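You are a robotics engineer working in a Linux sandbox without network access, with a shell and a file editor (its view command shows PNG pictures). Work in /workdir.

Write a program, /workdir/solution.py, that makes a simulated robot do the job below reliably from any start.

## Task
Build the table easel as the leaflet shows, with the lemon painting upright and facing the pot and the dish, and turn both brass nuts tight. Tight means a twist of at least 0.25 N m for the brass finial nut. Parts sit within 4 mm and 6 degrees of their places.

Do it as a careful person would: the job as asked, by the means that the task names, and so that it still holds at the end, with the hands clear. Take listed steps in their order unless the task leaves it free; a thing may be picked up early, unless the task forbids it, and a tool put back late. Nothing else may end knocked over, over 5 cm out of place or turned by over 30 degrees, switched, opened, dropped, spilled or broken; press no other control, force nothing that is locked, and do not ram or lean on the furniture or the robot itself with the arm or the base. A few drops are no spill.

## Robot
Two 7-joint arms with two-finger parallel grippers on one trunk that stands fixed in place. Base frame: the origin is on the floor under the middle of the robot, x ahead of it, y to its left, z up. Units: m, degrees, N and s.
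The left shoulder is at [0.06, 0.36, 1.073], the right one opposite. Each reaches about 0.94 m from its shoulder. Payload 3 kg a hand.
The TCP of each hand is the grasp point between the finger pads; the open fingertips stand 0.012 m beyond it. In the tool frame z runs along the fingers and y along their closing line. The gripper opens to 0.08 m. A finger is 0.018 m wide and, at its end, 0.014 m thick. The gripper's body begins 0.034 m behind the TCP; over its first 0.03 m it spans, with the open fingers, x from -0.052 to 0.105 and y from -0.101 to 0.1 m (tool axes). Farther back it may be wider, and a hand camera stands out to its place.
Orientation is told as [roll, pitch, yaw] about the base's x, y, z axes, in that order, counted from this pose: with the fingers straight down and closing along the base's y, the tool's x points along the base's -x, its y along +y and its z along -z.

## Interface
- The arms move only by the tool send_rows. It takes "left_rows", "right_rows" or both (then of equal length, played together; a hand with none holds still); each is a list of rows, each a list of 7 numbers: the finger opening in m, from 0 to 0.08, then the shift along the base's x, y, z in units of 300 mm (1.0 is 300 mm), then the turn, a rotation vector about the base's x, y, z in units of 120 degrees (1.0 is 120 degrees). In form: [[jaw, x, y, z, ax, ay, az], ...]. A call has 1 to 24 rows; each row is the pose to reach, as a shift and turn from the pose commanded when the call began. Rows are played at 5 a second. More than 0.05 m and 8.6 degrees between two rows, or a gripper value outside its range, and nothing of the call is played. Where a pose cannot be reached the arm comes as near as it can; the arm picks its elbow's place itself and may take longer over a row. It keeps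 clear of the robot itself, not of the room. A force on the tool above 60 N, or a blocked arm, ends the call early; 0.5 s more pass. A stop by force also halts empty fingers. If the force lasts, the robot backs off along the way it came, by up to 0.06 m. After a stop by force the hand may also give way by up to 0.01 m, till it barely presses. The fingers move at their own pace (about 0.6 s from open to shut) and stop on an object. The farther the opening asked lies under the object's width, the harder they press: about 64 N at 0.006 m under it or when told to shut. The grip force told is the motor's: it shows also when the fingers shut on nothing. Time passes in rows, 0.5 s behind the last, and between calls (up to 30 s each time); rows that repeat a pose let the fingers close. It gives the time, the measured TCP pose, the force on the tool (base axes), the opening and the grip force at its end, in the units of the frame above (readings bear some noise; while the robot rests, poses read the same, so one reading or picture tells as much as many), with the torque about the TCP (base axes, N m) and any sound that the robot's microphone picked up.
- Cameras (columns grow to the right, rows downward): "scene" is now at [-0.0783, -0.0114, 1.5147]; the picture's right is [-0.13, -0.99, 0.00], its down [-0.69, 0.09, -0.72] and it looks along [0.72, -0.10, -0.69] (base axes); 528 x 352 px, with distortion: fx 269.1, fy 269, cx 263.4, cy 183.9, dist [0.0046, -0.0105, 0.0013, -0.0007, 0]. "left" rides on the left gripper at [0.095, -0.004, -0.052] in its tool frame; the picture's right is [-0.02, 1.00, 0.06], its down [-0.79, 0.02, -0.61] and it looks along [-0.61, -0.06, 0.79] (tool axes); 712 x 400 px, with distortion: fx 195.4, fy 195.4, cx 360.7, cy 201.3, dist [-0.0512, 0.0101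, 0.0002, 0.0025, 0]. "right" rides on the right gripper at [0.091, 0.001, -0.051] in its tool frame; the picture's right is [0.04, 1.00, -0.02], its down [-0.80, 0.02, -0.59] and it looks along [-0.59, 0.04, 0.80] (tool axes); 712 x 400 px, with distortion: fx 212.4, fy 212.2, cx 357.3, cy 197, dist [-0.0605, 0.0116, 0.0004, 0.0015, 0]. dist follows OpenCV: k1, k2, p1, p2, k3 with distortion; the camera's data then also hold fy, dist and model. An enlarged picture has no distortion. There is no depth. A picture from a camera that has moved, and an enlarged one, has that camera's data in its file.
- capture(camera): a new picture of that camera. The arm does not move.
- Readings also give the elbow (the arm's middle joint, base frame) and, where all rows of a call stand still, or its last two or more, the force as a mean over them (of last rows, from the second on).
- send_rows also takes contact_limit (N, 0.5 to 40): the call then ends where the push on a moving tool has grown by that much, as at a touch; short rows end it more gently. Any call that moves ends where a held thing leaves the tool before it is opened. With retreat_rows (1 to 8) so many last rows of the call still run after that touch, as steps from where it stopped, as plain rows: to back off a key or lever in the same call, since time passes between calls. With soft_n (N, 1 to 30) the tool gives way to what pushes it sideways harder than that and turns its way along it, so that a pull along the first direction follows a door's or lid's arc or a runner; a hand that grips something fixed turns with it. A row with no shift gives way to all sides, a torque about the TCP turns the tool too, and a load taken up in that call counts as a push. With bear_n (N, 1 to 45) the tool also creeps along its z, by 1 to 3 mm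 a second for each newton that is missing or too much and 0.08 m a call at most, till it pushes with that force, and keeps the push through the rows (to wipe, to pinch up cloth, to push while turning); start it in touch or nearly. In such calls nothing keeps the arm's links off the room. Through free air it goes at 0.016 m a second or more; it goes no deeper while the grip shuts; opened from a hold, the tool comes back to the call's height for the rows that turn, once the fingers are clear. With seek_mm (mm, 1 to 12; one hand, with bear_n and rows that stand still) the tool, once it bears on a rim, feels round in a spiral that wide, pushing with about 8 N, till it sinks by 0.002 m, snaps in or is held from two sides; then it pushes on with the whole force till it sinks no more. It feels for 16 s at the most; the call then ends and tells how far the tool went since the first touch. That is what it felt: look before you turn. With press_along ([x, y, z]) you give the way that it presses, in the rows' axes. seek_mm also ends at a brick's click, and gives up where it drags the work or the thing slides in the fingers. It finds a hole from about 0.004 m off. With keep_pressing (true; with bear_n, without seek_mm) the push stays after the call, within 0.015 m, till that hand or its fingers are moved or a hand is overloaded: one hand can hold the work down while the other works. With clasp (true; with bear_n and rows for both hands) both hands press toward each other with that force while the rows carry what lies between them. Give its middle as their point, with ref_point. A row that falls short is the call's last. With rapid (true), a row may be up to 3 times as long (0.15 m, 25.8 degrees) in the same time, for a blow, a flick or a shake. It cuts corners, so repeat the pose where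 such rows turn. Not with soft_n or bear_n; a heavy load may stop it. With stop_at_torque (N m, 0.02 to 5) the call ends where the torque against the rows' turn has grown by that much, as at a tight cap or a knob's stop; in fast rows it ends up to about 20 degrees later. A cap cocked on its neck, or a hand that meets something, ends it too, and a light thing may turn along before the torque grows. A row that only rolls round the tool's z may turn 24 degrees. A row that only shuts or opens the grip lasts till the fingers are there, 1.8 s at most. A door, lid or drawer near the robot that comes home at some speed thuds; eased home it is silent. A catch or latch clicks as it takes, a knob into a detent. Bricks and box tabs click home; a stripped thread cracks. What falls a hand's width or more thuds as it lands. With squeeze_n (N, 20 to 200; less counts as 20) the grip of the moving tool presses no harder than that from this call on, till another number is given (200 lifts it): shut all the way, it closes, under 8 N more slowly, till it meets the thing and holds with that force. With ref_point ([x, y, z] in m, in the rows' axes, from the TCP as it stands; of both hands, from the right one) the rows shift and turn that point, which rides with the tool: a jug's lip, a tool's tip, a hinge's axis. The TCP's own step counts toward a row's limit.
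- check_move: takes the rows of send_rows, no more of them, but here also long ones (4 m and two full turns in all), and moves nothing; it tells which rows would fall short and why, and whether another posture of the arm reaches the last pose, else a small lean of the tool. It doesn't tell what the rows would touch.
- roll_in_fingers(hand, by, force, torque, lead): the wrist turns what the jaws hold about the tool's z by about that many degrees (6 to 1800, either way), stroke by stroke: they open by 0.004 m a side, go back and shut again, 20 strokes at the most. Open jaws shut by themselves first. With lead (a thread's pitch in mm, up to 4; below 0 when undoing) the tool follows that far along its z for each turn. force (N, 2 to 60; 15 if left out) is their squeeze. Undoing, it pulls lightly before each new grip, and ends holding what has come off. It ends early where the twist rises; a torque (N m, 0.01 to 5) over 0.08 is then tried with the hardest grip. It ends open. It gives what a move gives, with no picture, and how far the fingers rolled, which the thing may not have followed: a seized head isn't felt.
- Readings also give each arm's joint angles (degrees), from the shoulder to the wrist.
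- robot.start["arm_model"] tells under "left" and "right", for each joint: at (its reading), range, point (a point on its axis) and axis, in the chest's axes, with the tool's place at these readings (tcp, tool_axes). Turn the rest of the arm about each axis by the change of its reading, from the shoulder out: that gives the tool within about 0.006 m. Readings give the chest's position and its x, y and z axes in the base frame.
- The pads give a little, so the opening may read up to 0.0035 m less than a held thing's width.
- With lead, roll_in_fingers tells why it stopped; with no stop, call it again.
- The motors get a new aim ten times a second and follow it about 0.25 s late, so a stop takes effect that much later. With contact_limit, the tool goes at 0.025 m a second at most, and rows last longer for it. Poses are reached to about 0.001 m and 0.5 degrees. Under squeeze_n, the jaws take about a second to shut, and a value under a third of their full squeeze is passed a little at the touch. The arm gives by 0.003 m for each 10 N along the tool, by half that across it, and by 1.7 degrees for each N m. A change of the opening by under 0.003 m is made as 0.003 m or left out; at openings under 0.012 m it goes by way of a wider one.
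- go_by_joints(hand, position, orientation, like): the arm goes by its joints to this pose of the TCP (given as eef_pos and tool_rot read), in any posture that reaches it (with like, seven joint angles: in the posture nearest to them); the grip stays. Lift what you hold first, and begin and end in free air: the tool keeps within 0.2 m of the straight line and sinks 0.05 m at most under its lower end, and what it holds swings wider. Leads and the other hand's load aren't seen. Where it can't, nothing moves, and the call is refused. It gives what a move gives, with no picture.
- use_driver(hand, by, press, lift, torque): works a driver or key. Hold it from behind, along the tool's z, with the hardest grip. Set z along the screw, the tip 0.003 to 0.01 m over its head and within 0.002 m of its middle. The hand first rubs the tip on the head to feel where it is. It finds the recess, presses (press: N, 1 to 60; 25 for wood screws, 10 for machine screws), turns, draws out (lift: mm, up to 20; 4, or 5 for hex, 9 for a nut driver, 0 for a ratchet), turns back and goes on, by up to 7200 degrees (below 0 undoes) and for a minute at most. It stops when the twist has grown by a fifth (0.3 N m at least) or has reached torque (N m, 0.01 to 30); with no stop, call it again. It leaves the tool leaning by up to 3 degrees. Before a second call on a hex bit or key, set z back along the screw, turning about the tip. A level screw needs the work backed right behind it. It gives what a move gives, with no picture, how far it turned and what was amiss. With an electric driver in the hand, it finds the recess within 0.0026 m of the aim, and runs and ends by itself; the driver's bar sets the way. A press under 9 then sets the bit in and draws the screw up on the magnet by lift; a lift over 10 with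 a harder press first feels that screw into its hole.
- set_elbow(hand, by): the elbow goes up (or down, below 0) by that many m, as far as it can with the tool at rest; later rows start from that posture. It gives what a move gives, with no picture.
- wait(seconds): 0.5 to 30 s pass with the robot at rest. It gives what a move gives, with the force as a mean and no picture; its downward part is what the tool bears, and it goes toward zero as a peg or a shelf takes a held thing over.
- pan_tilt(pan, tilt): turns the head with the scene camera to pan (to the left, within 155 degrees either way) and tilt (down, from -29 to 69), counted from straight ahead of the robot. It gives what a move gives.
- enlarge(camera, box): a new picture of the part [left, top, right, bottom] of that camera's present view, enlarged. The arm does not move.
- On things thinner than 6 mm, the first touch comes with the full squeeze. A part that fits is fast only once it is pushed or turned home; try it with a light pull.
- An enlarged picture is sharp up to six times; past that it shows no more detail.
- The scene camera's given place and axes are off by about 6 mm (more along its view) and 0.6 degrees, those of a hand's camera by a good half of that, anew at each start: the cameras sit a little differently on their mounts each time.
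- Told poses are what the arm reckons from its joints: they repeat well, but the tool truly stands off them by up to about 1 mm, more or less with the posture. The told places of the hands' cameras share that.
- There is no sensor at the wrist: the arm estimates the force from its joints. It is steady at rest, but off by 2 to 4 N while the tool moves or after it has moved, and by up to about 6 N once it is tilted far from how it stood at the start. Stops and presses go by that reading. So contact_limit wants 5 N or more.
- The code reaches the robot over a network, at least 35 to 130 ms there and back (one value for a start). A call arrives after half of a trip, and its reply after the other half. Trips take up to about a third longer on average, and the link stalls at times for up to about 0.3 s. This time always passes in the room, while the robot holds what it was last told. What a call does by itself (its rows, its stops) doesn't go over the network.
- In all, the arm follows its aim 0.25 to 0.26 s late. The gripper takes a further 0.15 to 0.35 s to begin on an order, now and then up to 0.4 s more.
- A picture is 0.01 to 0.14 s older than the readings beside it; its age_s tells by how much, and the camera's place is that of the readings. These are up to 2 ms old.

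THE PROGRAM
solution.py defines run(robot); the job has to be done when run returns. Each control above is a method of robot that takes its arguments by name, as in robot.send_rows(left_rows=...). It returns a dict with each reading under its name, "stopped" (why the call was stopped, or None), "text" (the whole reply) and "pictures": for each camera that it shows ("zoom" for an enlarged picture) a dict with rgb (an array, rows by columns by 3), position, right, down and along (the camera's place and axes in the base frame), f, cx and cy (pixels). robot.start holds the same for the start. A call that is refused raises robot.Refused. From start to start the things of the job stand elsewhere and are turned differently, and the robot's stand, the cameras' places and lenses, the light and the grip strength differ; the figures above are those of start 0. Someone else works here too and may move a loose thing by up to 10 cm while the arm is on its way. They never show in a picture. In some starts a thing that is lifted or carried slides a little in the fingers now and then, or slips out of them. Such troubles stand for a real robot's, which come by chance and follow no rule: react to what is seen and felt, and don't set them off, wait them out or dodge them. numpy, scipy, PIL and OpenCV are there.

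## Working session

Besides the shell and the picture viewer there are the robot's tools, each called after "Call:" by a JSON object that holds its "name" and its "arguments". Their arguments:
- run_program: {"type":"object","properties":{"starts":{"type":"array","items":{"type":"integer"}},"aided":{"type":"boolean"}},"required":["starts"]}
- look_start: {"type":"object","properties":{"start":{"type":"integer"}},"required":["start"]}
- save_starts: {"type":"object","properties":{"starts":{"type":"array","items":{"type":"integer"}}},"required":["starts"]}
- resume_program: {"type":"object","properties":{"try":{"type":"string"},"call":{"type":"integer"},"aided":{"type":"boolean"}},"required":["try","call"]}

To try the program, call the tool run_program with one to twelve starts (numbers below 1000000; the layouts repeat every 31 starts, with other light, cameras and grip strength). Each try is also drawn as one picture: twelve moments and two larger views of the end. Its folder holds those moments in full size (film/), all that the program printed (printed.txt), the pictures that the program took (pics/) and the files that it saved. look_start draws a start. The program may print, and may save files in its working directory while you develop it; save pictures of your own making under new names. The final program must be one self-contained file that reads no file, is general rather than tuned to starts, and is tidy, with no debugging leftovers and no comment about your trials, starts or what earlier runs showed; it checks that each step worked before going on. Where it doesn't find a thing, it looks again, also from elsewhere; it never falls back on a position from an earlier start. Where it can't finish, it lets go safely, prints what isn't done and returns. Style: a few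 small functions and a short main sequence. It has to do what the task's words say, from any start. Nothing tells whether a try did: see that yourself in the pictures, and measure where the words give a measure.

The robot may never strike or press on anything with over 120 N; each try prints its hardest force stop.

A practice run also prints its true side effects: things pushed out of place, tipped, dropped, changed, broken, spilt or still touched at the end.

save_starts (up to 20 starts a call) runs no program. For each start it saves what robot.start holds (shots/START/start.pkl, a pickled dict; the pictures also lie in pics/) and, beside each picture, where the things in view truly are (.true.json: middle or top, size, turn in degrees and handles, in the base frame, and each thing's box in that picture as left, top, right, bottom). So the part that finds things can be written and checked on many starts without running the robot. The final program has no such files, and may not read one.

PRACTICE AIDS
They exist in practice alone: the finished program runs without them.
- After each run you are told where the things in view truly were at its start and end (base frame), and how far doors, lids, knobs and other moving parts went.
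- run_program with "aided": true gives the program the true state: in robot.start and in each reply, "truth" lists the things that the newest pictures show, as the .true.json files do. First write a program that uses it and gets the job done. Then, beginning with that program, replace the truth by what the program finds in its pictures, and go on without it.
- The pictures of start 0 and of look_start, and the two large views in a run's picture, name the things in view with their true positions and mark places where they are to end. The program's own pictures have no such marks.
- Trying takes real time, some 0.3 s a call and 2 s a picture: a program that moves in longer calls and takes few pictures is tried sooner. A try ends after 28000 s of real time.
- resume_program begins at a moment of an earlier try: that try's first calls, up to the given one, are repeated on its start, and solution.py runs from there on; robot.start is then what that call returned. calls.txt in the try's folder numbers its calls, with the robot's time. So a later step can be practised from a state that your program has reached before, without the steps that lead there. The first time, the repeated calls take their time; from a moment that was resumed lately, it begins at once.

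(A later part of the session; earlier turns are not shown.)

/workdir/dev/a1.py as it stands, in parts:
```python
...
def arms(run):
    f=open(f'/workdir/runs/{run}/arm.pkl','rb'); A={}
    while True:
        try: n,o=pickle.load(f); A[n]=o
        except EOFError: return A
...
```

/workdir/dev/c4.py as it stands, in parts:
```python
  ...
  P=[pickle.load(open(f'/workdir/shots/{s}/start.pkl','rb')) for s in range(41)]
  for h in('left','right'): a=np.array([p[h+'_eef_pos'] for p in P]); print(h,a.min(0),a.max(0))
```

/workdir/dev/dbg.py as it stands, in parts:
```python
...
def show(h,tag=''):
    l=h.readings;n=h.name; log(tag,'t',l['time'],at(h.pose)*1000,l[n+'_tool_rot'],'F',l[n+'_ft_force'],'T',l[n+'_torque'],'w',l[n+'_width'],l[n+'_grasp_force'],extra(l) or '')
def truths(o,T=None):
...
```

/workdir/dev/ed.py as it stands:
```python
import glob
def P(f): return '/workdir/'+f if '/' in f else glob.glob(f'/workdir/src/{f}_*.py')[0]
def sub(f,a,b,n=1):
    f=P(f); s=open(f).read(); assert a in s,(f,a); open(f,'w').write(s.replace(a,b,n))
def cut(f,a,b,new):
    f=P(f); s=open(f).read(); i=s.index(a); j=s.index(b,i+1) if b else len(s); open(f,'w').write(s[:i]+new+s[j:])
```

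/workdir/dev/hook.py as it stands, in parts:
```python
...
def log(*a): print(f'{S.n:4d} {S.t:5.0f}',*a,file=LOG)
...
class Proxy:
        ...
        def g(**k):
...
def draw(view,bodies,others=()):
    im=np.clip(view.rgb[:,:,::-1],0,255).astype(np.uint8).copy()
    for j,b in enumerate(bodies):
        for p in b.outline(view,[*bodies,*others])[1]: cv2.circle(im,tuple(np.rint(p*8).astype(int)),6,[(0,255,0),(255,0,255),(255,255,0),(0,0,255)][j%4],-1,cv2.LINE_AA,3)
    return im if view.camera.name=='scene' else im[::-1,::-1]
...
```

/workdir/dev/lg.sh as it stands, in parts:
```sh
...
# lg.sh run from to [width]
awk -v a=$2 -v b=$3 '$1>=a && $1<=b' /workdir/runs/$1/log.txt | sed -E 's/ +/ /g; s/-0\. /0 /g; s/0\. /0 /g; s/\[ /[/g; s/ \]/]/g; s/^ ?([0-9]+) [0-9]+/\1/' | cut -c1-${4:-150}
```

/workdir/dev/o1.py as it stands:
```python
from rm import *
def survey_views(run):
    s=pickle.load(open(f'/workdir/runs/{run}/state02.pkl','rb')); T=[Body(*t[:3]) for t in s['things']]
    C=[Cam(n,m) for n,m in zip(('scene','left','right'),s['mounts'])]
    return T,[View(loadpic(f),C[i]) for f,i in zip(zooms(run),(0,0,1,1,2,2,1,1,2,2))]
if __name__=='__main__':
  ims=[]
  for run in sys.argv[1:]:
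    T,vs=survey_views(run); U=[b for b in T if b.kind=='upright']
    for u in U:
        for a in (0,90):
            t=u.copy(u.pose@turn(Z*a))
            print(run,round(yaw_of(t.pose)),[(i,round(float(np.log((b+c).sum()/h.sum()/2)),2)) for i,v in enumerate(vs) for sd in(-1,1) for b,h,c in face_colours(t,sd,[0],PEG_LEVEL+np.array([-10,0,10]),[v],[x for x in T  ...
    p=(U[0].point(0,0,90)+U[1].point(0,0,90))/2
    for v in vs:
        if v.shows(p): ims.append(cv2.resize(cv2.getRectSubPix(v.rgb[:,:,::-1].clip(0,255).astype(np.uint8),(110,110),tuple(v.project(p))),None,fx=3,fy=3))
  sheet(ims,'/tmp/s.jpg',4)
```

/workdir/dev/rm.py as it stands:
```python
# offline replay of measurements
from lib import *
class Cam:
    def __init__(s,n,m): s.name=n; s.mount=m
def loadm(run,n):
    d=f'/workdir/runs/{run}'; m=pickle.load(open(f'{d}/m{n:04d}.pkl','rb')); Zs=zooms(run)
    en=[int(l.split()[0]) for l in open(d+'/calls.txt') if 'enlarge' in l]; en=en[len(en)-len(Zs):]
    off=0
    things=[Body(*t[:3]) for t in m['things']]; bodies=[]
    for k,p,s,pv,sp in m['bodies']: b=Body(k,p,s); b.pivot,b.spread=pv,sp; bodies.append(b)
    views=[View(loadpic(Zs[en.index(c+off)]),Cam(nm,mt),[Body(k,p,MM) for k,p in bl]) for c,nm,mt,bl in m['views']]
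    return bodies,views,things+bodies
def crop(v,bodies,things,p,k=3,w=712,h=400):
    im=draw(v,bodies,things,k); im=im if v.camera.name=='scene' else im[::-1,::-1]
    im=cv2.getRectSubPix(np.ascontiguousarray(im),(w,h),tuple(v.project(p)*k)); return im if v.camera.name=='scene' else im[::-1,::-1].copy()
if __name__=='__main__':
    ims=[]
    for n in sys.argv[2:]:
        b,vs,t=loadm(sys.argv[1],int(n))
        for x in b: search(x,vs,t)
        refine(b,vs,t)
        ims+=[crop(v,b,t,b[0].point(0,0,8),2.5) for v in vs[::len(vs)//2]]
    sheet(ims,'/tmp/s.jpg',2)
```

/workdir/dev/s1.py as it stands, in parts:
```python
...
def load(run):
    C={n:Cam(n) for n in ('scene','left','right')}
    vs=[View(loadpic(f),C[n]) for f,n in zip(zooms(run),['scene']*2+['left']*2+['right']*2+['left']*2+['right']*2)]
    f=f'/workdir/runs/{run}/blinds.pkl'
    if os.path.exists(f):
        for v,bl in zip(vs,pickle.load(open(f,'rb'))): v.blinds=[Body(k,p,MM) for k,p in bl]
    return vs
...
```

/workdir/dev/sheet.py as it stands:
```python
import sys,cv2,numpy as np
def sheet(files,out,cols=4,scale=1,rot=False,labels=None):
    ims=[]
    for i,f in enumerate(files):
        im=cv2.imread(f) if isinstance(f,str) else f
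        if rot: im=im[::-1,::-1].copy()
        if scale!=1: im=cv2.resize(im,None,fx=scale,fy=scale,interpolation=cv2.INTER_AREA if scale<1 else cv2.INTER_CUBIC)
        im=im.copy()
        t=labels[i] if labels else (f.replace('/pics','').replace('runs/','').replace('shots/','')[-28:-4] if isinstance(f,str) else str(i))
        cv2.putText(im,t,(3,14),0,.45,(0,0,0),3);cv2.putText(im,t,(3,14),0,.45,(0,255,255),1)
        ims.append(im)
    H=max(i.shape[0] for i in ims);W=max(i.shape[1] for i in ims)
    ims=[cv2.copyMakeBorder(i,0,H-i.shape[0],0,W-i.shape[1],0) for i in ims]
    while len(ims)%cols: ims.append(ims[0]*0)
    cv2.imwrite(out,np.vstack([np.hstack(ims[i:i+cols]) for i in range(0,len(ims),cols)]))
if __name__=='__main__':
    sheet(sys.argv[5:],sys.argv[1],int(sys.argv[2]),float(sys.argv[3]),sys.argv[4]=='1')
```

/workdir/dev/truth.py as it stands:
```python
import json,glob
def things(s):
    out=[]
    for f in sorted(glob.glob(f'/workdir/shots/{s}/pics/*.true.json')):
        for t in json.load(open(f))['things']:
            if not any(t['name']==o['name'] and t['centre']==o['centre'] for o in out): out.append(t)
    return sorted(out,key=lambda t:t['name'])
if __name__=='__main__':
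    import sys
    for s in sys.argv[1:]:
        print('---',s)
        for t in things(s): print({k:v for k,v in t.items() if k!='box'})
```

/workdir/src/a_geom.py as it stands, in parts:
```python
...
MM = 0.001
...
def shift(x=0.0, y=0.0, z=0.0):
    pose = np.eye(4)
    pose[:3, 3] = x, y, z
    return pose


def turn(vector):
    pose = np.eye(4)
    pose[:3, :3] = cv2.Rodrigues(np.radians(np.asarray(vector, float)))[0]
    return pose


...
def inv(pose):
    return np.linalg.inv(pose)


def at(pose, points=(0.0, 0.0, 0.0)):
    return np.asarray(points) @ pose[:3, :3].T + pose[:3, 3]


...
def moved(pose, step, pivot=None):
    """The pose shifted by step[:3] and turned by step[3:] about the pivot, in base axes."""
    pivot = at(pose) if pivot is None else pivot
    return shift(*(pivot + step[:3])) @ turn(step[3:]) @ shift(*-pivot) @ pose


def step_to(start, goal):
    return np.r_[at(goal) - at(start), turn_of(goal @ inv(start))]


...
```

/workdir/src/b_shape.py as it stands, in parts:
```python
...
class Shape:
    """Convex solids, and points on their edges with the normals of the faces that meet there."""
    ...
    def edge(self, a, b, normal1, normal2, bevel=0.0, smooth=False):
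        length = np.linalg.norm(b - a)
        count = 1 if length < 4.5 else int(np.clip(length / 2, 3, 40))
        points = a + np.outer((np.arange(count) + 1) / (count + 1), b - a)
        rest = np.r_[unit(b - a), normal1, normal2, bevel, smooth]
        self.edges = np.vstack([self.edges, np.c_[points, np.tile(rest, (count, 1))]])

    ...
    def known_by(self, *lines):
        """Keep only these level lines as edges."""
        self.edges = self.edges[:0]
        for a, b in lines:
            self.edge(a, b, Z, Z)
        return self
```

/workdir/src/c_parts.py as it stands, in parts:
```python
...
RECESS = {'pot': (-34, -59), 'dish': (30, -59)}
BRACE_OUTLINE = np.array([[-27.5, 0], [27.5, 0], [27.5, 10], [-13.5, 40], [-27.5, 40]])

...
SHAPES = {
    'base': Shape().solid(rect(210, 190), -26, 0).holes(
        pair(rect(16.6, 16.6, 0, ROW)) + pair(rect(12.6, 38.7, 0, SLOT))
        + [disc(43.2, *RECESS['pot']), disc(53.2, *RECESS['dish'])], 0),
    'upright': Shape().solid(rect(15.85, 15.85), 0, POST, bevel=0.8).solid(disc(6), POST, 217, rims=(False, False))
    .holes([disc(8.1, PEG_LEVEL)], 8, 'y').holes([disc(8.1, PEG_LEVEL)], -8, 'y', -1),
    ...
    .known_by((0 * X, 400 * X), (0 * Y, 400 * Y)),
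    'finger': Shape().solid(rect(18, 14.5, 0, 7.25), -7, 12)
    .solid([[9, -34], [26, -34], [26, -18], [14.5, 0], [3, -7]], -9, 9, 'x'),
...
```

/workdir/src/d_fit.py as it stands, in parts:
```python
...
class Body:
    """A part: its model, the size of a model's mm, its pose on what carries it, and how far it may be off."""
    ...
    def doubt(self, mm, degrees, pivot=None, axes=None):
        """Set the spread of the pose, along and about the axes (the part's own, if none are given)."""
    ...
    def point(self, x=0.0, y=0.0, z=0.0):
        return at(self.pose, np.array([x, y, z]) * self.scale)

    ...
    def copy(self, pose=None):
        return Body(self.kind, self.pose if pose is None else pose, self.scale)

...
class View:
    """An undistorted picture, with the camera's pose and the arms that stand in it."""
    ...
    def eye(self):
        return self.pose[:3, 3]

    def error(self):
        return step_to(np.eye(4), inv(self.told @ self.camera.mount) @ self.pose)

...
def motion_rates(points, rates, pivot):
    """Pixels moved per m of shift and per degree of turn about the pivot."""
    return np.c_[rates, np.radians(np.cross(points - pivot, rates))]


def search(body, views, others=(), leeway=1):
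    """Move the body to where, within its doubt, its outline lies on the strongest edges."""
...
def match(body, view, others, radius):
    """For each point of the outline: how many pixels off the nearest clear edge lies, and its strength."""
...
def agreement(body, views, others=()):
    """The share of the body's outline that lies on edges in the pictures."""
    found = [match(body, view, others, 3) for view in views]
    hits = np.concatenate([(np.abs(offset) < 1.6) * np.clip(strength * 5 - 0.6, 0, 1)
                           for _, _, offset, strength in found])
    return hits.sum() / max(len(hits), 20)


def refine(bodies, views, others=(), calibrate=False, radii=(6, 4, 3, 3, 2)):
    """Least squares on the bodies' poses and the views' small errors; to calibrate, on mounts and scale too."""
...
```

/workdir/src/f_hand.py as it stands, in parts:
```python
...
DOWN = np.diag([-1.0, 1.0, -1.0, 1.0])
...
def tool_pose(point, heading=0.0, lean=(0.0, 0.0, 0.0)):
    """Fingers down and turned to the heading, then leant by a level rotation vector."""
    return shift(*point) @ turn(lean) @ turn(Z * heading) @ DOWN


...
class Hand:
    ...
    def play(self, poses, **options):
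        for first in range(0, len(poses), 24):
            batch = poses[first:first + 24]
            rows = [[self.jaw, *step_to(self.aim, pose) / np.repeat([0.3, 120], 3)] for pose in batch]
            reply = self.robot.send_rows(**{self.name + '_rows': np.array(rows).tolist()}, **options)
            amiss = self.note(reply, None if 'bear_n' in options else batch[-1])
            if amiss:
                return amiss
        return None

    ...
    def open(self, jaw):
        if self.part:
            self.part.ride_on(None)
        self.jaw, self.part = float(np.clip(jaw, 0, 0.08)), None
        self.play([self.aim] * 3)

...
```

Call:
{"name": "run_program", "arguments": {"starts": [0,1,2,3], "aided": true}}

```text
start 0: the program ran to its end; ended at 8 s after 16 calls; force stops 0; side effects: none; picture: runs/039_start0/film.png
truly, at the start (base frame, m): easel base middle [0.781, -0.079, 0.754], turned -114.0 degrees; easel upright middle [0.887, -0.3, 0.848], turned 57.0 degrees; easel brace middle [0.841, -0.27, 0.784], turned -123.0 degrees; ledge peg middle [0.591, -0.129, 0.745], turned -94.0 degrees; easel upright middle [0.858, -0.344, 0.848], turned 57.0 degrees; easel brace middle [0.812, -0.314, 0.784], turned -123.0 degrees; ledge peg middle [0.537, -0.359, 0.745], turned -154.0 degrees; easel ledge middle [0.815, 0.162, 0.749], turned -16.0 degrees; lemon painting middle [0.662, 0.169, 0.787], turned 48.0 degrees; dark clamp bar middle [0.797, 0.069, 0.749], turned -32.0 degrees; easel head rail middle [0.781, 0.276, 0.748], turned -20.0 degrees; blue water pot middle [0.702, -0.323, 0.76], turned 7.0 degrees; white paint dish middle [0.76, -0.418, 0.75], turned -19.0 degrees; brass finial nut middle [0.699, -0.442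, 0.748], turned -61.0 degrees; brass finial nut middle [0.657, -0.199, 0.748], turned -44.0 degrees; slotted block middle [0.662, 0.169, 0.751], turned -132.0 degrees
truly, at the end (base frame, m): easel base middle [0.781, -0.079, 0.754], turned -114.0 degrees; easel upright middle [0.887, -0.3, 0.848], turned 57.0 degrees; easel brace middle [0.841, -0.27, 0.784], turned -123.0 degrees; ledge peg middle [0.591, -0.129, 0.745], turned -94.0 degrees; easel upright middle [0.858, -0.344, 0.848], turned 57.0 degrees; easel brace middle [0.812, -0.314, 0.784], turned -123.0 degrees; ledge peg middle [0.537, -0.359, 0.745], turned -154.0 degrees; easel ledge middle [0.815, 0.162, 0.749], turned -16.0 degrees; lemon painting middle [0.662, 0.169, 0.787], turned 48.0 degrees; dark clamp bar middle [0.797, 0.069, 0.749], turned -32.0 degrees; easel head rail middle [0.781, 0.276, 0.748], turned -20.0 degrees; blue water pot middle [0.702, -0.323, 0.76], turned 7.0 degrees; white paint dish middle [0.76, -0.418, 0.75], turned -19.0 degrees; brass finial nut middle [0.699, -0.442, 0.748], turned -61.0 degrees; brass finial nut middle [0.657, -0.199, 0.748], turned -44.0 degrees; slotted block middle [0.662, 0.169, 0.751], turned -132.0 degrees

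start 1: the program ran to its end; ended at 8 s after 16 calls; force stops 0; side effects: none; picture: runs/039_start1/film.png
truly, at the start (base frame, m): easel base middle [0.741, 0.011, 0.752], turned -101.0 degrees; easel upright middle [0.803, -0.167, 0.849], turned 107.0 degrees; easel brace middle [0.75, -0.183, 0.782], turned -73.0 degrees; ledge peg middle [0.63, -0.239, 0.743], turned 161.0 degrees; easel upright middle [0.819, -0.219, 0.849], turned 107.0 degrees; easel brace middle [0.765, -0.235, 0.782], turned -73.0 degrees; ledge peg middle [0.583, -0.199, 0.743], turned -75.0 degrees; easel ledge middle [0.803, 0.219, 0.747], turned 170.0 degrees; lemon painting middle [0.605, 0.224, 0.785], turned 94.0 degrees; dark clamp bar middle [0.796, 0.145, 0.746], turned 163.0 degrees; easel head rail middle [0.764, 0.339, 0.745], turned -4.0 degrees; blue water pot middle [0.687, -0.327, 0.758], turned -9.0 degrees; white paint dish middle [0.887, -0.286, 0.748], turned 3.0 degrees; brass finial nut middle [0.599, -0.078, 0.745], turned -107.0 degrees; brass finial nut middle [0.69, -0.377, 0.745], turned -88.0 degrees; slotted block middle [0.605, 0.224, 0.749], turned -86.0 degrees
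truly, at the end (base frame, m): easel base middle [0.741, 0.011, 0.752], turned -101.0 degrees; easel upright middle [0.803, -0.167, 0.849], turned 107.0 degrees; easel brace middle [0.75, -0.183, 0.782], turned -73.0 degrees; ledge peg middle [0.63, -0.239, 0.743], turned 161.0 degrees; easel upright middle [0.819, -0.219, 0.849], turned 107.0 degrees; easel brace middle [0.765, -0.235, 0.782], turned -73.0 degrees; ledge peg middle [0.583, -0.199, 0.743], turned -75.0 degrees; easel ledge middle [0.803, 0.219, 0.747], turned 170.0 degrees; lemon painting middle [0.605, 0.224, 0.785], turned 94.0 degrees; dark clamp bar middle [0.796, 0.145, 0.746], turned 163.0 degrees; easel head rail middle [0.764, 0.339, 0.745], turned -4.0 degrees; blue water pot middle [0.687, -0.327, 0.758], turned -9.0 degrees; white paint dish middle [0.887, -0.286, 0.748], turned 3.0 degrees; brass finial nut middle [0.599, -0.078, 0.745], turned -107.0 degrees; brass finial nut middle [0.69, -0.377, 0.745], turned -88.0 degrees; slotted block middle [0.605, 0.224, 0.749], turned -86.0 degrees

start 2: the program ran to its end; ended at 8 s after 16 calls; force stops 0; side effects: none; picture: runs/039_start2/film.png
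truly, at the start (base frame, m): easel base middle [0.701, 0.014, 0.745], turned -89.0 degrees; easel upright middle [0.892, -0.192, 0.839], turned 78.0 degrees; easel brace middle [0.839, -0.18, 0.775], turned -102.0 degrees; ledge peg middle [0.736, -0.352, 0.737], turned -38.0 degrees; easel upright middle [0.881, -0.243, 0.839], turned 78.0 degrees; easel brace middle [0.828, -0.231, 0.775], turned 77.0 degrees; ledge peg middle [0.669, -0.127, 0.737], turned 172.0 degrees; easel ledge middle [0.798, 0.253, 0.74], turned -7.0 degrees; lemon painting middle [0.592, 0.24, 0.778], turned 79.0 degrees; dark clamp bar middle [0.77, 0.156, 0.74], turned -8.0 degrees; easel head rail middle [0.745, 0.35, 0.739], turned -19.0 degrees; blue water pot middle [0.646, -0.292, 0.752], turned 15.0 degrees; white paint dish middle [0.723, -0.234, 0.741], turned -41.0 degrees; brass finial nut middle [0.563, -0.194, 0.739], turned -99.0 degrees; brass finial nut middle [0.653, -0.209, 0.739], turned -114.0 degrees; slotted block middle [0.592, 0.24, 0.742], turned -101.0 degrees
truly, at the end (base frame, m): easel base middle [0.701, 0.014, 0.745], turned -89.0 degrees; easel upright middle [0.892, -0.192, 0.839], turned 78.0 degrees; easel brace middle [0.839, -0.18, 0.775], turned -102.0 degrees; ledge peg middle [0.736, -0.352, 0.737], turned -38.0 degrees; easel upright middle [0.881, -0.243, 0.839], turned 78.0 degrees; easel brace middle [0.828, -0.231, 0.775], turned 77.0 degrees; ledge peg middle [0.669, -0.127, 0.737], turned 172.0 degrees; easel ledge middle [0.798, 0.253, 0.74], turned -7.0 degrees; lemon painting middle [0.592, 0.24, 0.778], turned 79.0 degrees; dark clamp bar middle [0.77, 0.156, 0.74], turned -8.0 degrees; easel head rail middle [0.745, 0.35,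 0.739], turned -19.0 degrees; blue water pot middle [0.646, -0.292, 0.752], turned 15.0 degrees; white paint dish middle [0.723, -0.234, 0.741], turned -41.0 degrees; brass finial nut middle [0.563, -0.194, 0.739], turned -99.0 degrees; brass finial nut middle [0.653, -0.209, 0.739], turned -114.0 degrees; slotted block middle [0.592, 0.24, 0.742], turned -101.0 degrees

start 3: the program ran to its end; ended at 8 s after 16 calls; force stops 0; side effects: none; picture: runs/039_start3/film.png
truly, at the start (base frame, m): easel base middle [0.726, 0.083, 0.757], turned -75.0 degrees; easel upright middle [0.877, -0.062, 0.851], turned 109.0 degrees; easel brace middle [0.826, -0.079, 0.787], turned -71.0 degrees; ledge peg middle [0.638, -0.279, 0.749], turned -32.0 degrees; easel upright middle [0.894, -0.111, 0.851], turned 109.0 degrees; easel brace middle [0.843, -0.128, 0.787], turned -71.0 degrees; ledge peg middle [0.595, 0.024, 0.749], turned 143.0 degrees; easel ledge middle [0.762, 0.444, 0.753], turned 175.0 degrees; lemon painting middle [0.579, 0.29, 0.79], turned 127.0 degrees; dark clamp bar middle [0.751, 0.239, 0.752], turned -157.0 degrees; easel head rail middle [0.762, 0.319, 0.751], turned 4.0 degrees; blue water pot middle [0.742, -0.155, 0.764], turned 12.0 degrees; white paint dish middle [0.721, -0.238, 0.753], turned -31.0 degrees; brass finial nut middle [0.72, -0.106, 0.751], turned -117.0 degrees; brass finial nut middle [0.603, -0.152, 0.751], turned -69.0 degrees; slotted block middle [0.579, 0.29, 0.754], turned -53.0 degrees
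truly, at the end (base frame, m): easel base middle [0.726, 0.083, 0.757], turned -75.0 degrees; easel upright middle [0.877, -0.062, 0.851], turned 109.0 degrees; easel brace middle [0.826, -0.079, 0.787], turned -71.0 degrees; ledge peg middle [0.638, -0.279, 0.749], turned -32.0 degrees; easel upright middle [0.894, -0.111, 0.851], turned 109.0 degrees; easel brace middle [0.843, -0.128, 0.787], turned -71.0 degrees; ledge peg middle [0.595, 0.024, 0.749], turned 143.0 degrees; easel ledge middle [0.762, 0.444, 0.753], turned 175.0 degrees; lemon painting middle [0.579, 0.29, 0.79], turned 127.0 degrees; dark clamp bar middle [0.751, 0.239, 0.752], turned -157.0 degrees; easel head rail middle [0.762, 0.319, 0.751], turned 4.0 degrees; blue water pot middle [0.742, -0.155, 0.764], turned 12.0 degrees; white paint dish middle [0.721, -0.238, 0.753], turned -31.0 degrees; brass finial nut middle [0.72, -0.106, 0.751], turned -117.0 degrees; brass finial nut middle [0.603, -0.152, 0.751], turned -69.0 degrees; slotted block middle [0.579, 0.29, 0.754], turned -53.0 degrees
```

```bash
cd /workdir/dev; cat lib.py; cat > p1.py <<'E'
from rm import *
def padviews(run):
    R=[]
    for n,pose,w,s,d in pickle.load(open(f'/workdir/runs/{run}/pads.pkl','rb')):
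        T=inv(pose)@d['told']
        v=View(dict(rgb=d['rgb'],f=d['f'],cx=d['c'][0],cy=d['c'][1],position=T[:3,3],right=T[:3,0],down=T[:3,1],along=T[:3,2]),Cam(n,np.eye(4))); v.rgb=d['rgb'].astype(np.float32); v.w=w; v.s=s; R.append(v)
    return R
if __name__=='__main__':
    V=padviews('039_start1')
    sheet([(255*(v.rgb[::-1,::-1,::-1]/255)**.6).astype(np.uint8) for v in V[:4]],'/tmp/s.jpg',2)
E
python p1.py
```

```text
import glob,json,sys,os,pickle,time
sys.path.insert(0,'/workdir/dev')
from sheet import sheet
from truth import things
for f in sorted(glob.glob('/workdir/src/[a-z]_*.py')): exec(compile(open(f).read(),f,'exec'))
np.set_printoptions(precision=2,suppress=True,linewidth=170)
def loadpic(f):
    p=json.load(open(f[:-4]+'.json')); p['rgb']=cv2.imread(f)[:,:,::-1]; return p
def zooms(run): return sorted(glob.glob(f'/workdir/runs/{run}/pics/*zoom.png'),key=lambda f:int(os.path.basename(f).split('_')[0]))
def draw(view,bodies,others=(),k=1):
    im=np.clip(view.rgb[:,:,::-1],0,255).astype(np.uint8).copy()
    if k!=1: im=cv2.resize(im,None,fx=k,fy=k,interpolation=cv2.INTER_CUBIC)
    for j,b in enumerate(bodies):
        _,px,n,_=b.outline(view,[*bodies,*others])
        for p in px: cv2.circle(im,tuple(np.rint(((p+.5)*k-.5)*8).astype(int)),9,[(0,255,0),(255,0,255),(255,255,0),(0,0,255)][j%4],-1,cv2.LINE_AA,3)
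    return im if view.camera.name=='scene' else im[::-1,::-1].copy()
def TT(s):
    T={}
    for t in things(s%31): T.setdefault(t['name'],[]).append(t)
    return T
```

View /tmp/s.jpg

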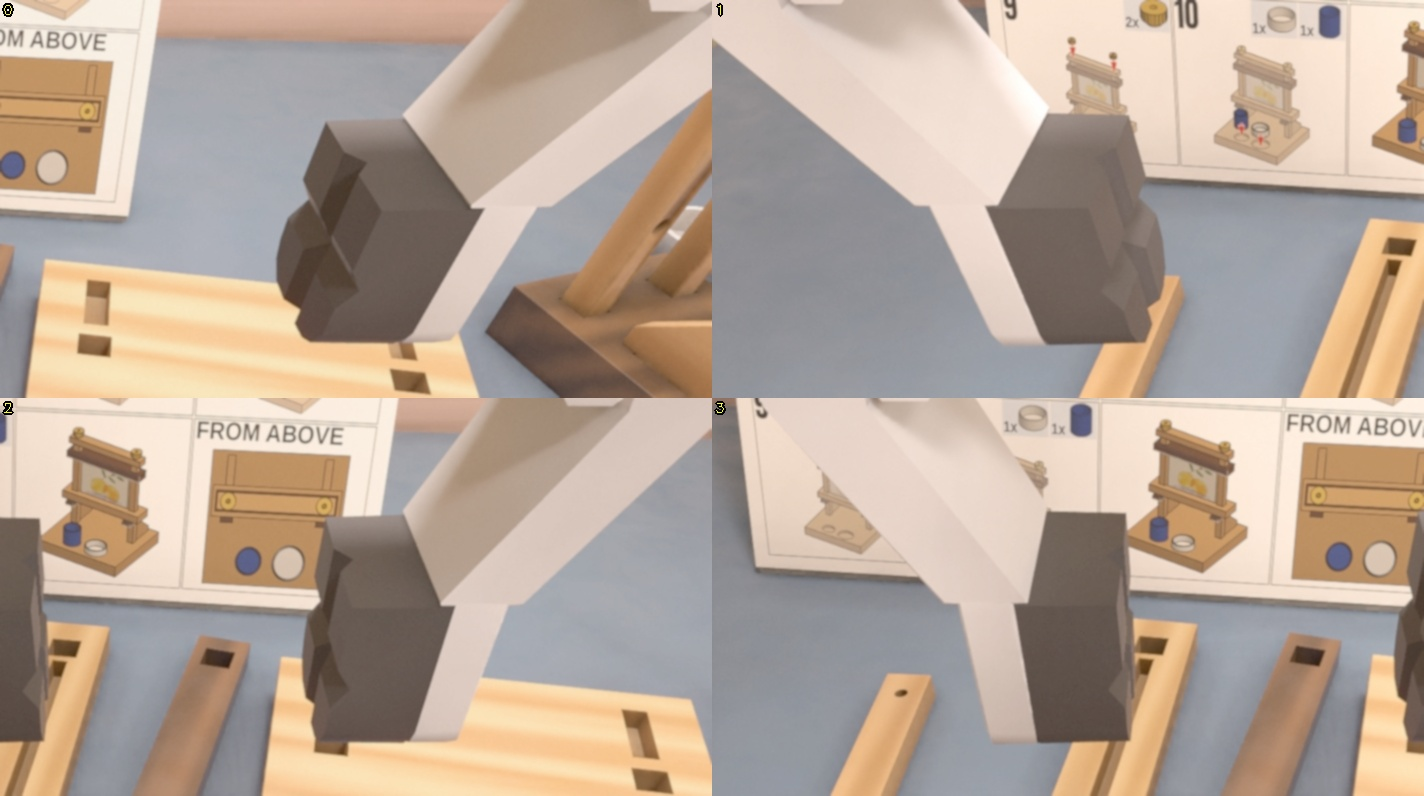

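```bash
cd /workdir/dev; cat > p2.py <<'E'
from p1 import *
from scipy.optimize import least_squares
def lines(q):
    xb,ya,yb,zd,ye,y0,za=q
    return [((-7,ya,za),(7,ya,za)),((xb,yb,-5),(xb,yb,8)),((-xb,1.5,-7),(-xb,6,-7)),((xb,2,zd),(xb,8,zd)),((xb,ye,-5),(xb,ye,8)),((-8,y0,-7),(-4,y0,-7)),((xb,3,-7),(xb,7,-7))]
def mk(q,w,sides=(-1,1),only=None):
    s=Shape()
    for sd in sides:
        for i,(a,b) in enumerate(lines(q)):
            if only is not None and i!=only: continue
            a,b=[(np.array(p)+[0,w*500,0])*[1,sd,1] for p in (a,b)]
            P=np.linspace(a,b,int(np.linalg.norm(b-a))+1)
            for u,v in zip(P,P[1:]): s.edge(u,v,-Z,-Z)
    SHAPES['pads']=s; return Body('pads',np.eye(4),MM)
q=np.array([9,8,9,11,13.5,0,-7.])
G=[]
for r in range(4):
    V=padviews(f'039_start{r}')
    for vs in (V[:4],V[4:]):
        b=mk(q,0.08).doubt(3,0.4); search(b,vs[:2]); G.append((vs,step_to(np.eye(4),b.pose)))
M=np.array([g[1] for g in G])*np.repeat([1e3,1],3)
for rad in (12,8,4,3):
    D=[]
    for c,(vs,_) in enumerate(G):
        for v in vs:
            for i in range(7):
                b=mk(q,round(v.w,3),(v.s,),i); b.pose=moved(np.eye(4),M[c]/np.repeat([1e3,1],3))
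                pts,rates,off,st=match(b,v,(),rad)
                J=np.zeros((len(pts),7+48)); J[:,7+6*c:13+6*c]=motion_rates(pts,rates,at(b.pose))/np.repeat([1e3,1],3)
                for k in range(7):
                    d=(np.array(lines(q+np.eye(7)[k])[i][0])-lines(q)[i][0])*[1,v.s,1]*MM; J[:,k]=rates@d
                D.append((J,off,st**2/(1+(off/(.4*rad))**2)**2,np.full(len(off),i),st))
    J,off,w,I,st=map(np.concatenate,zip(*D)); pr=np.r_[[0.01]*7,np.tile(np.repeat([1/9,1/.11],3),8)]
    x=np.linalg.solve(J.T*w@J+np.diag(pr),J.T@(w*off)-pr*np.r_[0*q,M.ravel()]); q=q+x[:7]; M=M+x[7:].reshape(8,6)
    print(q,[ (round(np.median(abs(off[I==i])),1),round(np.median(st[I==i]),2)) for i in range(7)])
print(M,M.mean(0))
sheet([draw(v,[mk(q,v.w).copy(moved(np.eye(4),M[5]/np.repeat([1e3,1],3)))]) for v in G[5][0]],'/tmp/s.jpg',2)
E
python p2.py | sed 's/np.float64//g; s/np.float32//g'
```

```text
[ 8.79  8.03  9.39 11.29 14.21 -0.07 -7.39] [((0.9), (0.89)), ((1.8), (0.9)), ((2.4), (0.84)), ((3.8), (0.18)), ((2.0), (0.82)), ((3.8), (0.64)), ((0.9), (0.31))]
[ 8.79  8.02  9.44 11.29 14.3  -0.07 -7.46] [((0.5), (0.89)), ((0.5), (0.9)), ((0.4), (0.86)), ((2.2), (0.18)), ((0.6), (0.82)), ((0.7), (0.65)), ((0.4), (0.34))]
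[ 8.79  8.01  9.44 11.3  14.31 -0.06 -7.48] [((0.5), (0.89)), ((0.5), (0.9)), ((0.4), (0.86)), ((1.9), (0.13)), ((0.6), (0.82)), ((0.4), (0.63)), ((0.3), (0.33))]
[ 8.79  8.    9.44 11.3  14.31 -0.07 -7.49] [((0.4), (0.89)), ((0.5), (0.9)), ((0.4), (0.86)), ((1.7), (0.11)), ((0.5), (0.82)), ((0.4), (0.63)), ((0.4), (0.33))]
[[-2.59  4.85  1.76 -0.84 -0.27 -0.19]
 [-2.77 -1.27  7.57  0.06 -0.04  0.11]
 [ 1.44 -1.85  3.92 -0.13  0.1  -0.12]
 [-0.69 -2.47  1.04 -0.17  0.23  0.05]
 [-0.49 -1.74  2.16  0.09 -0.21 -0.  ]
 [ 0.62 -2.23 -1.72  0.29 -0.21  0.44]
 [ 3.71  2.61  3.3   0.02  0.2   0.05]
 [-3.75  0.63  3.34  0.29 -0.04  0.06]] [-0.57 -0.18  2.67 -0.05 -0.03  0.05]
```

```bash
cd /workdir/dev; sed -i 's/q=np.array(\[9,8,9,11,13.5,0,-7.\])/q=np.array([8.8,8,9.44,9,14.3,0,-7.5])/' p2.py; python p2.py | sed 's/np.float64//g; s/np.float32//g' | tail -9
```

```text
[ 8.79  8.    9.43  8.28 14.29 -0.07 -7.48] [((0.4), (0.89)), ((0.4), (0.9)), ((0.4), (0.86)), ((0.6), (0.86)), ((0.6), (0.82)), ((0.4), (0.65)), ((0.4), (0.34))]
[[-2.53  4.85  1.77 -0.85 -0.37 -0.13]
 [ 1.03  1.04  7.49 -0.07  0.01 -0.09]
 [ 1.47 -1.9   3.88 -0.21  0.18 -0.24]
 [-0.69 -2.47  1.03 -0.17  0.28  0.04]
 [-0.44 -1.74  2.16  0.08 -0.28  0.04]
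 [ 0.64 -2.24 -1.73  0.29 -0.2   0.4 ]
 [ 3.72  2.6   3.29  0.02  0.24  0.03]
 [-3.73  0.59  3.32  0.28  0.03 -0.06]] [-0.07  0.09  2.65 -0.08 -0.01 -0.  ]
```

View /tmp/s.jpg

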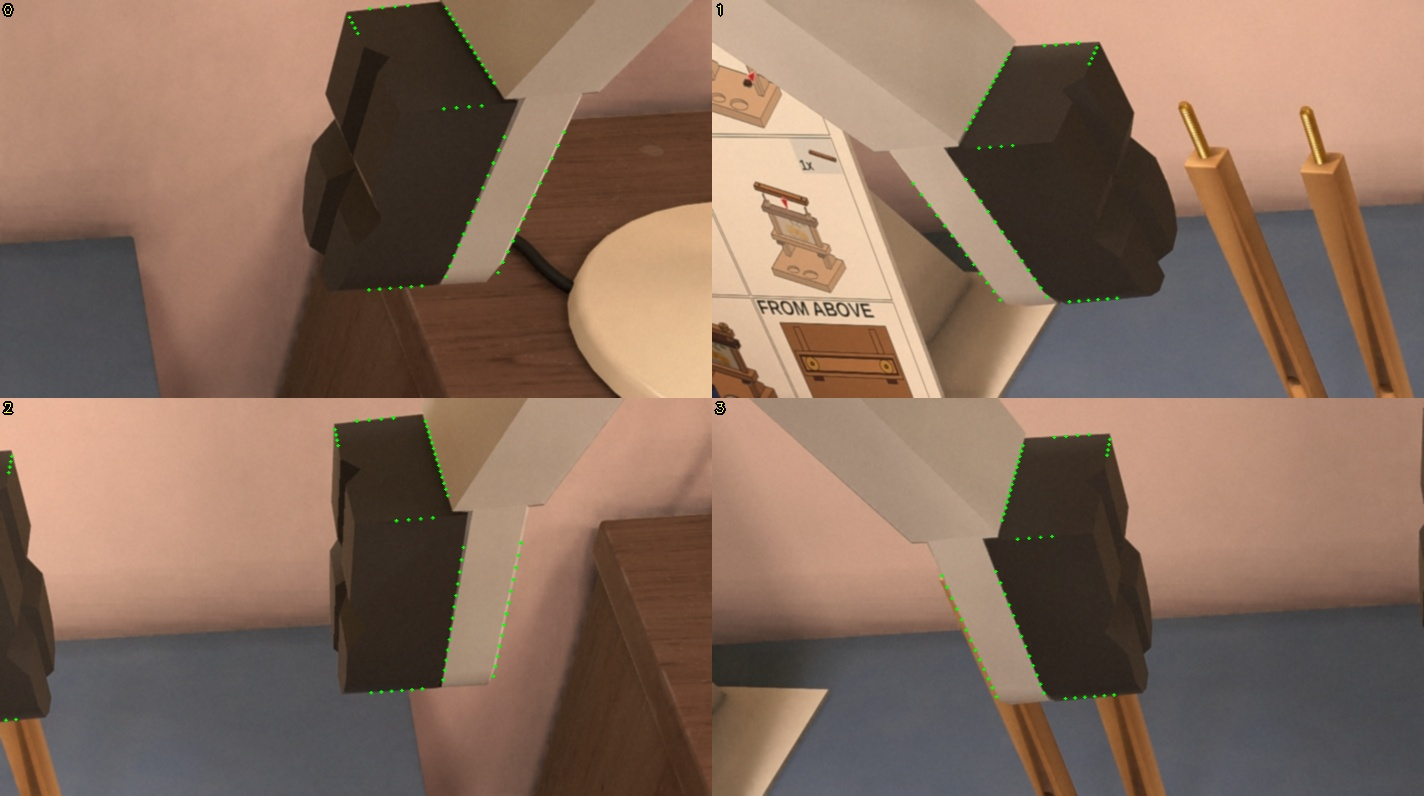

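```bash
cd /workdir/dev; python - <<'E'
from ed import *
sub('b','"""Keep only these level lines as edges."""','"""Keep only these lines, which show from above, as edges."""')
sub('c',"""BRACE_OUTLINE = np""","""PAD_EDGES = np.array([[(-7, 48, 5.3), (0, 48, 5.3)], [(0, 48, 5.3), (7, 48, 5.3)], [(8.8, 40, 4.8), (8.8, 47, 4.8)],
                      [(-8.8, 49.4, 4), (-8.8, 49.4, -10)], [(-8.8, 54.3, 4), (-8.8, 54.3, -10)],
                      [(-8.8, 40, -10.5), (-8.8, 49, -10.5)]])
BRACE_OUTLINE = np""")
sub('c',"""    'finger': ""","""    'pads': Shape().known_by(*PAD_EDGES, *PAD_EDGES * [1, -1, 1]),
    'finger': """)
E
cat > p3.py <<'E'
from o1 import *
from p1 import padviews
for r in range(4):
    V=padviews(f'039_start{r}')
    for vs in (V[:2],V[4:6]):
        b=Body('pads',DOWN,MM).doubt(3.5,0.4); search(b,vs); refine([b],vs); print(step_to(DOWN,b.pose)*np.repeat([1e3,1],3),round(agreement(b,vs),2),vs[0].error()[:3]*1e3)
R=[]
for d in sorted(glob.glob('/workdir/runs/*/state02.pkl')):
    run=d.split('/')[3]
    if '== 1 survey' not in open(f'/workdir/runs/{run}/log.txt').read(): continue
    try: T,vs=survey_views(run)
    except Exception as e: continue
    for side,v in ((1,vs[2:4]),(-1,vs[4:6])):
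        tool=tool_pose([0.54,0.33*side,1.18]); 
        A=[]
        try:
            f=open(f'/workdir/runs/{run}/arm.pkl','rb')
            while True: A.append(pickle.load(f))
        except EOFError: pass
        except FileNotFoundError: continue
        n=[int(l.split()[0]) for l in open(f'/workdir/runs/{run}/calls.txt') if 'enlarge' in l][2]
        a=[x for k,x in A if k<n][-1]; nm='left' if side>0 else 'right'; r,p,y=a[nm+'_tool_rot']; tool=shift(*a[nm+'_eef_pos'])@turn(Z*y)@turn(Y*p)@turn(X*r)@DOWN
        b=Body('pads',tool@DOWN,MM).doubt(2,0.2); search(b,v); refine([b],v); e=at(inv(tool),b.point())*1e3
        print(run,side,e,round(agreement(b,v),2)); R.append(e)
print(np.median(R,0),np.std(R,0))
E
python p3.py
```

```text
[-2.33  4.87 -0.53 -0.72  0.18  0.02] 1.0 [-0.08  0.03  0.  ]
[-2.86 -1.2   8.44 -0.01  0.31  0.21] 0.83 [ 0.02 -0.04  0.06]
[ 1.44 -2.04  1.74 -0.32  0.12 -0.52] 0.93 [ 0.08  0.01 -0.02]
[-0.72 -2.21 -1.12  0.14  0.18  0.47] 0.94 [0.08 0.05 0.03]
[-0.39 -1.76 -0.04  0.05 -0.11 -0.04] 1.0 [-0.03  0.02  0.02]
[ 0.69 -2.29 -3.91  0.22 -0.46  0.25] 0.98 [-0.02  0.01  0.01]
[ 3.5   2.43  1.26 -0.22  0.05 -0.3 ] 0.94 [ 0.17 -0.02  0.01]
[-3.72  0.5   1.16  0.03 -0.16 -0.37] 0.98 [-0.02 -0.01  0.07]
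025_start16 1 [0.24 0.71 0.15] 0.09
025_start16 -1 [ 0. -0.  0.] 0.0
025_start4 1 [ 1.35 -0.17  1.86] 0.07
025_start4 -1 [ 1.    1.19 -3.91] 0.0
025_start8 1 [-0.64 -0.06 -0.83] 0.0
025_start8 -1 [0. 0. 0.] 0.0
025_start9 1 [ 0.12  0.06 -3.63] 0.2
025_start9 -1 [0. 0. 0.] 0.0
036_start124 1 [0. 0. 0.] 0.0
036_start124 -1 [0. 0. 0.] 0.0
036_start125 1 [0. 0. 0.] 0.0
036_start125 -1 [-0.84  0.39 -1.73] 1.0
036_start126 1 [-0.55 -0.04 -1.84] 0.89
036_start126 -1 [0. 0. 0.] 0.0
036_start127 1 [0.35 0.27 0.94] 0.0
036_start127 -1 [-1.02  5.48 -0.9 ] 0.16
036_start128 1 [0. 0. 0.] 0.0
036_start128 -1 [-0.83  0.68 -0.71] 0.3
036_start129 1 [0. 0. 0.] 0.0
036_start129 -1 [0. 0. 0.] 0.0
036_start130 1 [0. 0. 0.] 0.0
036_start130 -1 [-1.11  1.12 -0.82] 0.35
036_start131 1 [0. 0. 0.] 0.0
036_start131 -1 [0. 0. 0.] 0.0
[0. 0. 0.] [0.55 1.12 1.23]
```

```bash
cd /workdir; for r in runs/036_*; do echo "# $r"; awk '/ == /{p=($6=="peg")} p&&/==|advance|seek|feel .* short|SITS|TROUB|grip .* peg|send_rows/' $r/log.txt | sed -E 's/ +/ /g; s/-0\. /0 /g; s/0\. /0 /g; s/\[ /[/g; s/ \]/]/g; s/^ ?([0-9]+) [0-9]+/\1/; s/send_rows //' | grep -v 'False short' | grep -v 'push on the tool grew' | cut -c1-175 | head -24; done 2>/dev/null | head -120
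```

```text
# runs/036_start124
235 == 8 fit peg -1 real 519 cpu 32
242 grip right peg 17.4/18.4 [-0.5 -13.8 11.9] [-63.9 -31.3 -15.4 0] 47.9
262 > the right tool went since the first touch: [0.0019, -0.0022, -0.0027]
264 advance peg from [1.2 3. -3.5 -0.2 0.7 0] to 17 got 11.7
278 !! TROUBLE the peg is not where it should be ['fit', 'sits', 'sight', 'measure']
278 !! TROUBLE the peg does not sit in its place ['<module>', 'run', 'attempt', 'fit']
303 !! TROUBLE the peg is not where it should be ['fit', 'sits', 'sight', 'measure']
303 !! TROUBLE the peg does not sit in its place ['<module>', 'run', 'attempt', 'fit']
329 SITS peg [2.1 8. 2. 0.3 -0.1 0.3]
329 == 9 fit peg 1 real 820 cpu 40
341 grip right peg 17.4/18.4 [3.2 -12.7 13.4] [30.2 14.4 -26.6 0] 48.0
364 > right hand out of reach, approached as far as the arm can: row 3 (row 3: the arm would meet the robot's body; short by 0.0 m and 0.0 degrees) | the right tool went since
366 > right hand out of reach, approached as far as the arm can: row 1 (row 1: the arm would meet the other arm; short by 0.003 m and 1.0 degrees)
366 advance peg from [0.9 10.9 -0.7 -0.6 -4.8 0.2] to 17 got 14.0
368 > right hand out of reach, approached as far as the arm can: row 2 (row 2: the arm would meet the other arm; short by 0.009 m and 0.0 degrees)
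368 !! TROUBLE right hand: out of reach ['push_home', 'let_go', 'move', 'follow']
398 SITS peg [-3. -12.4 0.4 -3.4 -4.3 3.9]
398 !! TROUBLE the peg does not sit in its place ['<module>', 'run', 'attempt', 'fit']
421 SITS peg [-0.8 -3.6 0.9 0.1 -0.6 -0.3]
421 !! TROUBLE the peg does not sit in its place ['<module>', 'run', 'attempt', 'fit']
445 SITS peg [-0.2 -0.9 0.2 -1.3 -0.8 -1.6]
# runs/036_start125
251 == 8 fit peg -1 real 512 cpu 40
258 grip right peg 17.7/18.9 [-0.1 -15.2 10] [-0.6 0 -0.2 0] 63.8
264 feel right True short [-0.4 -0.4 -14.9] F [-0.6, 1.3, 1.7]
271 grip right peg 18.0/18.9 [-0.3 -15.8 12.6] [60.3 26.2 -14.6 0] 64.6
289 > the right tool went since the first touch: [0.0005, -0.0004, -0.0036]
290 feel right True short [9.7 -2.7 0.1] F [-3.2, 2.8, -0.9]
290 advance peg from [-0.2 1.5 -3.4 -0.3 0.8 -0.3] to 17 got 6.5
297 > the right tool went since the first touch: [-0.0001, -0.001, -0.0035]
299 advance peg from [0.5 6.3 -3.7 -0.2 -0.7 0.4] to 17 got 7.3
313 !! TROUBLE the peg is not where it should be ['fit', 'sits', 'sight', 'measure']
313 !! TROUBLE the peg does not sit in its place ['<module>', 'run', 'attempt', 'fit']
338 !! TROUBLE the peg is not where it should be ['fit', 'sits', 'sight', 'measure']
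338 !! TROUBLE the peg does not sit in its place ['<module>', 'run', 'attempt', 'fit']
363 !! TROUBLE the peg is not where it should be ['fit', 'sits', 'sight', 'measure']
363 !! TROUBLE the peg does not sit in its place ['<module>', 'run', 'attempt', 'fit']
389 !! TROUBLE the peg is not where it should be ['fit', 'sits', 'sight', 'measure']
389 !! TROUBLE the peg does not sit in its place ['<module>', 'run', 'attempt', 'fit']
# runs/036_start126
252 == 8 fit peg -1 real 496 cpu 37
263 grip right peg 17.5/18.4 [0.1 -14.2 12.6] [52.4 23.8 -18.4 0] 47.8
282 > the right tool went since the first touch: [0.0017, -0.001, 0.0001]
283 advance peg from [0.5 17.7 0.2 1.6 -1.1 0.5] to 18.858546198381433 got 18.8
289 feel right True short [12.2 -7.7 -0.1] F [-4.9, 1.2, 0.0]
297 SITS peg [0.1 0.5 -0.4 0.4 -0.9 -0.7]
297 == 9 fit peg 1 real 655 cpu 43
313 grip right peg 17.5/18.4 [-0.7 -15.6 10.2] [30.5 0 0.2 0] 48.2
319 feel right True short [-0.7 1. -16.6] F [-1.5, -0.4, 1.5]
327 grip right peg 17.5/18.4 [-0.1 -14.4 12.9] [90 34.9 0.4 0] 48.3
345 > the right tool went since the first touch: [0.0191, -0.0051, 0.0001] | stopped in row 3 (right hand): it sank and bears again, or is held from two sides
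346 advance peg from [-0.1 22.4 0.3 0.4 -0.4 0.4] to 23.861467183386225 got 23.9
352 feel right True short [12.4 -6.9 1.2] F [-5.5, 0.1, -0.1]
360 SITS peg [-0.1 0.4 -0.4 0.5 -0.5 -0.6]
# runs/036_start127
285 == 8 fit peg -1 real 607 cpu 37
292 grip right peg 17.3/18.3 [0.1 -15.2 13.1] [30.4 15.2 -26.4 0] 59.5
309 > the right tool went since the first touch: [0.0066, -0.0014, 0.0] | stopped in row 3 (right hand): it sank and bears again, or is held from two sides
311 advance peg from [0.2 13.1 -0.3 -0.8 -0.6 -0.3] to 17 got 14.3
325 SITS peg [0 -0.1 -0.6 0.6 0.1 -1.]
325 == 9 fit peg 1 real 726 cpu 42
337 grip right peg 17.2/18.3 [-0.1 -14.5 10.4] [57.8 -0.3 -0.1 0] 59.0
343 feel right True short [-0.4 -1. -14.] F [-0.3, -0.6, -1.0]
350 grip right peg 17.3/18.3 [0.1 -16. 13.2] [59.4 34.1 -20.3 0] 58.9
368 > the right tool went since the first touch: [0.0084, -0.0016, 0.0016] | stopped in row 3 (right hand): it sank and bears again, or is held from two sides
370 advance peg from [-0.5 9.4 0.8 -0.8 0 0.3] to 17 got 13.3
384 SITS peg [0.1 0.2 -0.6 0.8 -1.3 -0.3]
# runs/036_start128
353 == 8 fit peg -1 real 644 cpu 32
360 grip right peg 18.4/18.9 [0.5 -15.6 11.9] [-63.1 -26.8 -13.7 0] 36.2
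381 > the right tool went since the first touch: [0.0072, -0.0037, 0.001]
383 advance peg from [1.2 8.2 0.8 -0.7 -1.2 0.1] to 17 got 14.3
389 feel right True short [19.5 -4.4 3.] F [-2.9, 1.0, -1.0]
397 SITS peg [-0.2 -4. -0.3 0.2 -1.1 -1.5]
397 !! TROUBLE the peg does not sit in its place ['<module>', 'run', 'attempt', 'fit']
423 SITS peg [-0.4 4.7 -2.2 -0.6 -1.5 -1.6]
423 == 9 fit peg 1 real 874 cpu 38
435 grip right peg 18.1/18.9 [1.1 -14.7 12.6] [-0.8 0.3 -0.8 0] 35.9
441 feel right True short [-0.3 0.1 -12.8] F [-0.1, 0.5, 1.1]
448 grip right peg 18.3/18.9 [0.5 -15.6 13.] [60.1 26.7 -15.5 0] 36.1
469 > right hand out of reach, approached as far as the arm can: row 3 (row 3: the arm would meet the robot's body; short by 0.0 m and 0.0 degrees) | the right tool went since
470 > right hand out of reach, approached as far as the arm can: row 3 (row 3: the arm would meet the other arm; short by 0.005 m and 0.0 degrees)
470 feel right True short [8. -2. 0.] F [-1.3, 2.4, 2.4]
470 advance peg from [0.9 8.1 0.1 -0.5 -3.2 0.8] to 17 got 8.4
472 > right hand out of reach, approached as far as the arm can: row 1 (row 1: the arm would meet the other arm; short by 0.008 m and 0.0 degrees)
472 !! TROUBLE right hand: out of reach ['push_home', 'let_go', 'move', 'follow']
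501 SITS peg [-0.3 1.3 -0.6 -0.6 -4.6 -1.]
# runs/036_start129
# runs/036_start130
264 == 8 fit peg -1 real 560 cpu 37
271 grip right peg 18.2/18.8 [0.6 -14.8 12.] [-30.1 -17.1 -30.4 0] 35.4
289 > the right tool went since the first touch: [0.009, -0.0025, 0.0008]
291 advance peg from [-1.1 13.3 0.8 -0.8 -0.3 0.7] to 17 got 14.5
297 feel right True short [13.8 -5.6 0.1] F [-5.8, 1.7, 3.2]
305 SITS peg [0.1 0.2 -0.5 0.5 -1.3 -0.8]
305 == 9 fit peg 1 real 713 cpu 42
317 grip right peg 18.2/18.8 [0.9 -14.9 12.4] [30.7 15.1 -26. 0] 34.6
330 > left hand out of reach, approached as far as the arm can: row 3 (row 3: the arm would meet the robot's body; short by 0.0 m and 0.0 degrees)
334 > right hand out of reach, approached as far as the arm can: row 1 (row 1: the arm would meet the other arm; short by 0.006 m and 0.0 degrees)
334 !! TROUBLE right hand: out of reach ['set_in', 'line_up', 'follow', 'follow']
346 feel right True short [-2. -0.5 -15.9] F [-1.5, -1.4, 1.4]
358 grip right peg 18.2/18.8 [-0.5 -14.9 12.1] [119.8 26.1 15.1 0] 34.5
372 > left hand out of reach, approached as far as the arm can: row 3 (row 3: the arm would meet the robot's body; short by 0.0 m and 0.0 degrees)
376 > right hand out of reach, approached as far as the arm can: row 1 (row 1: the arm would meet the other arm; short by 0.006 m and 0.0 degrees)
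376 !! TROUBLE right hand: out of reach ['set_in', 'line_up', 'follow', 'follow']
388 feel right True short [-0.3 0.3 -15.6] F [-0.4, -2.1, -0.1]
400 grip right peg 18.2/18.8 [0 -14.8 12.4] [119.5 26.4 14.7 0] 35.5
419 > right hand out of reach, approached as far as the arm can: row 1, 2, 3 (row 1: the arm would meet the robot's body; short by 0.0 m and 0.0 degrees)
420 > right hand out of reach, approached as far as the arm can: row 2 (row 2: the arm would meet the other arm; short by 0.004 m and 0.0 degrees)
420 feel right True short [14.8 -3.8 0] F [-2.5, 0.2, 0.8]
420 advance peg from [0.2 1.1 0.1 0.3 -0.1 -0.2] to 17 got 1.1
424 > right hand out of reach, approached as far as the arm can: row 1, 2, 3 (row 1: the arm would meet the robot's body; short by 0.0 m and 0.0 degrees)
425 > right hand out of reach, approached as far as the arm can: row 2 (row 2: the arm would meet the other arm; short by 0.004 m and 0.0 degrees)
# runs/036_start131
288 == 8 fit peg -1 real 594 cpu 54
295 grip left peg 17.9/18.6 [0.6 -15.8 12.8] [-28.8 -14.8 -26.2 0] 38.1
314 > the left tool went since the first touch: [0.009, -0.0017, -0.0003] | stopped in row 3 (left hand): it sank and bears again, or is held from two sides
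316 advance peg from [-0.1 13.1 -0.7 -0.8 -0.7 -0.2] to 17 got 14.1
330 SITS peg [-0.2 -3.3 0.1 0.5 -0.2 -0.1]
```

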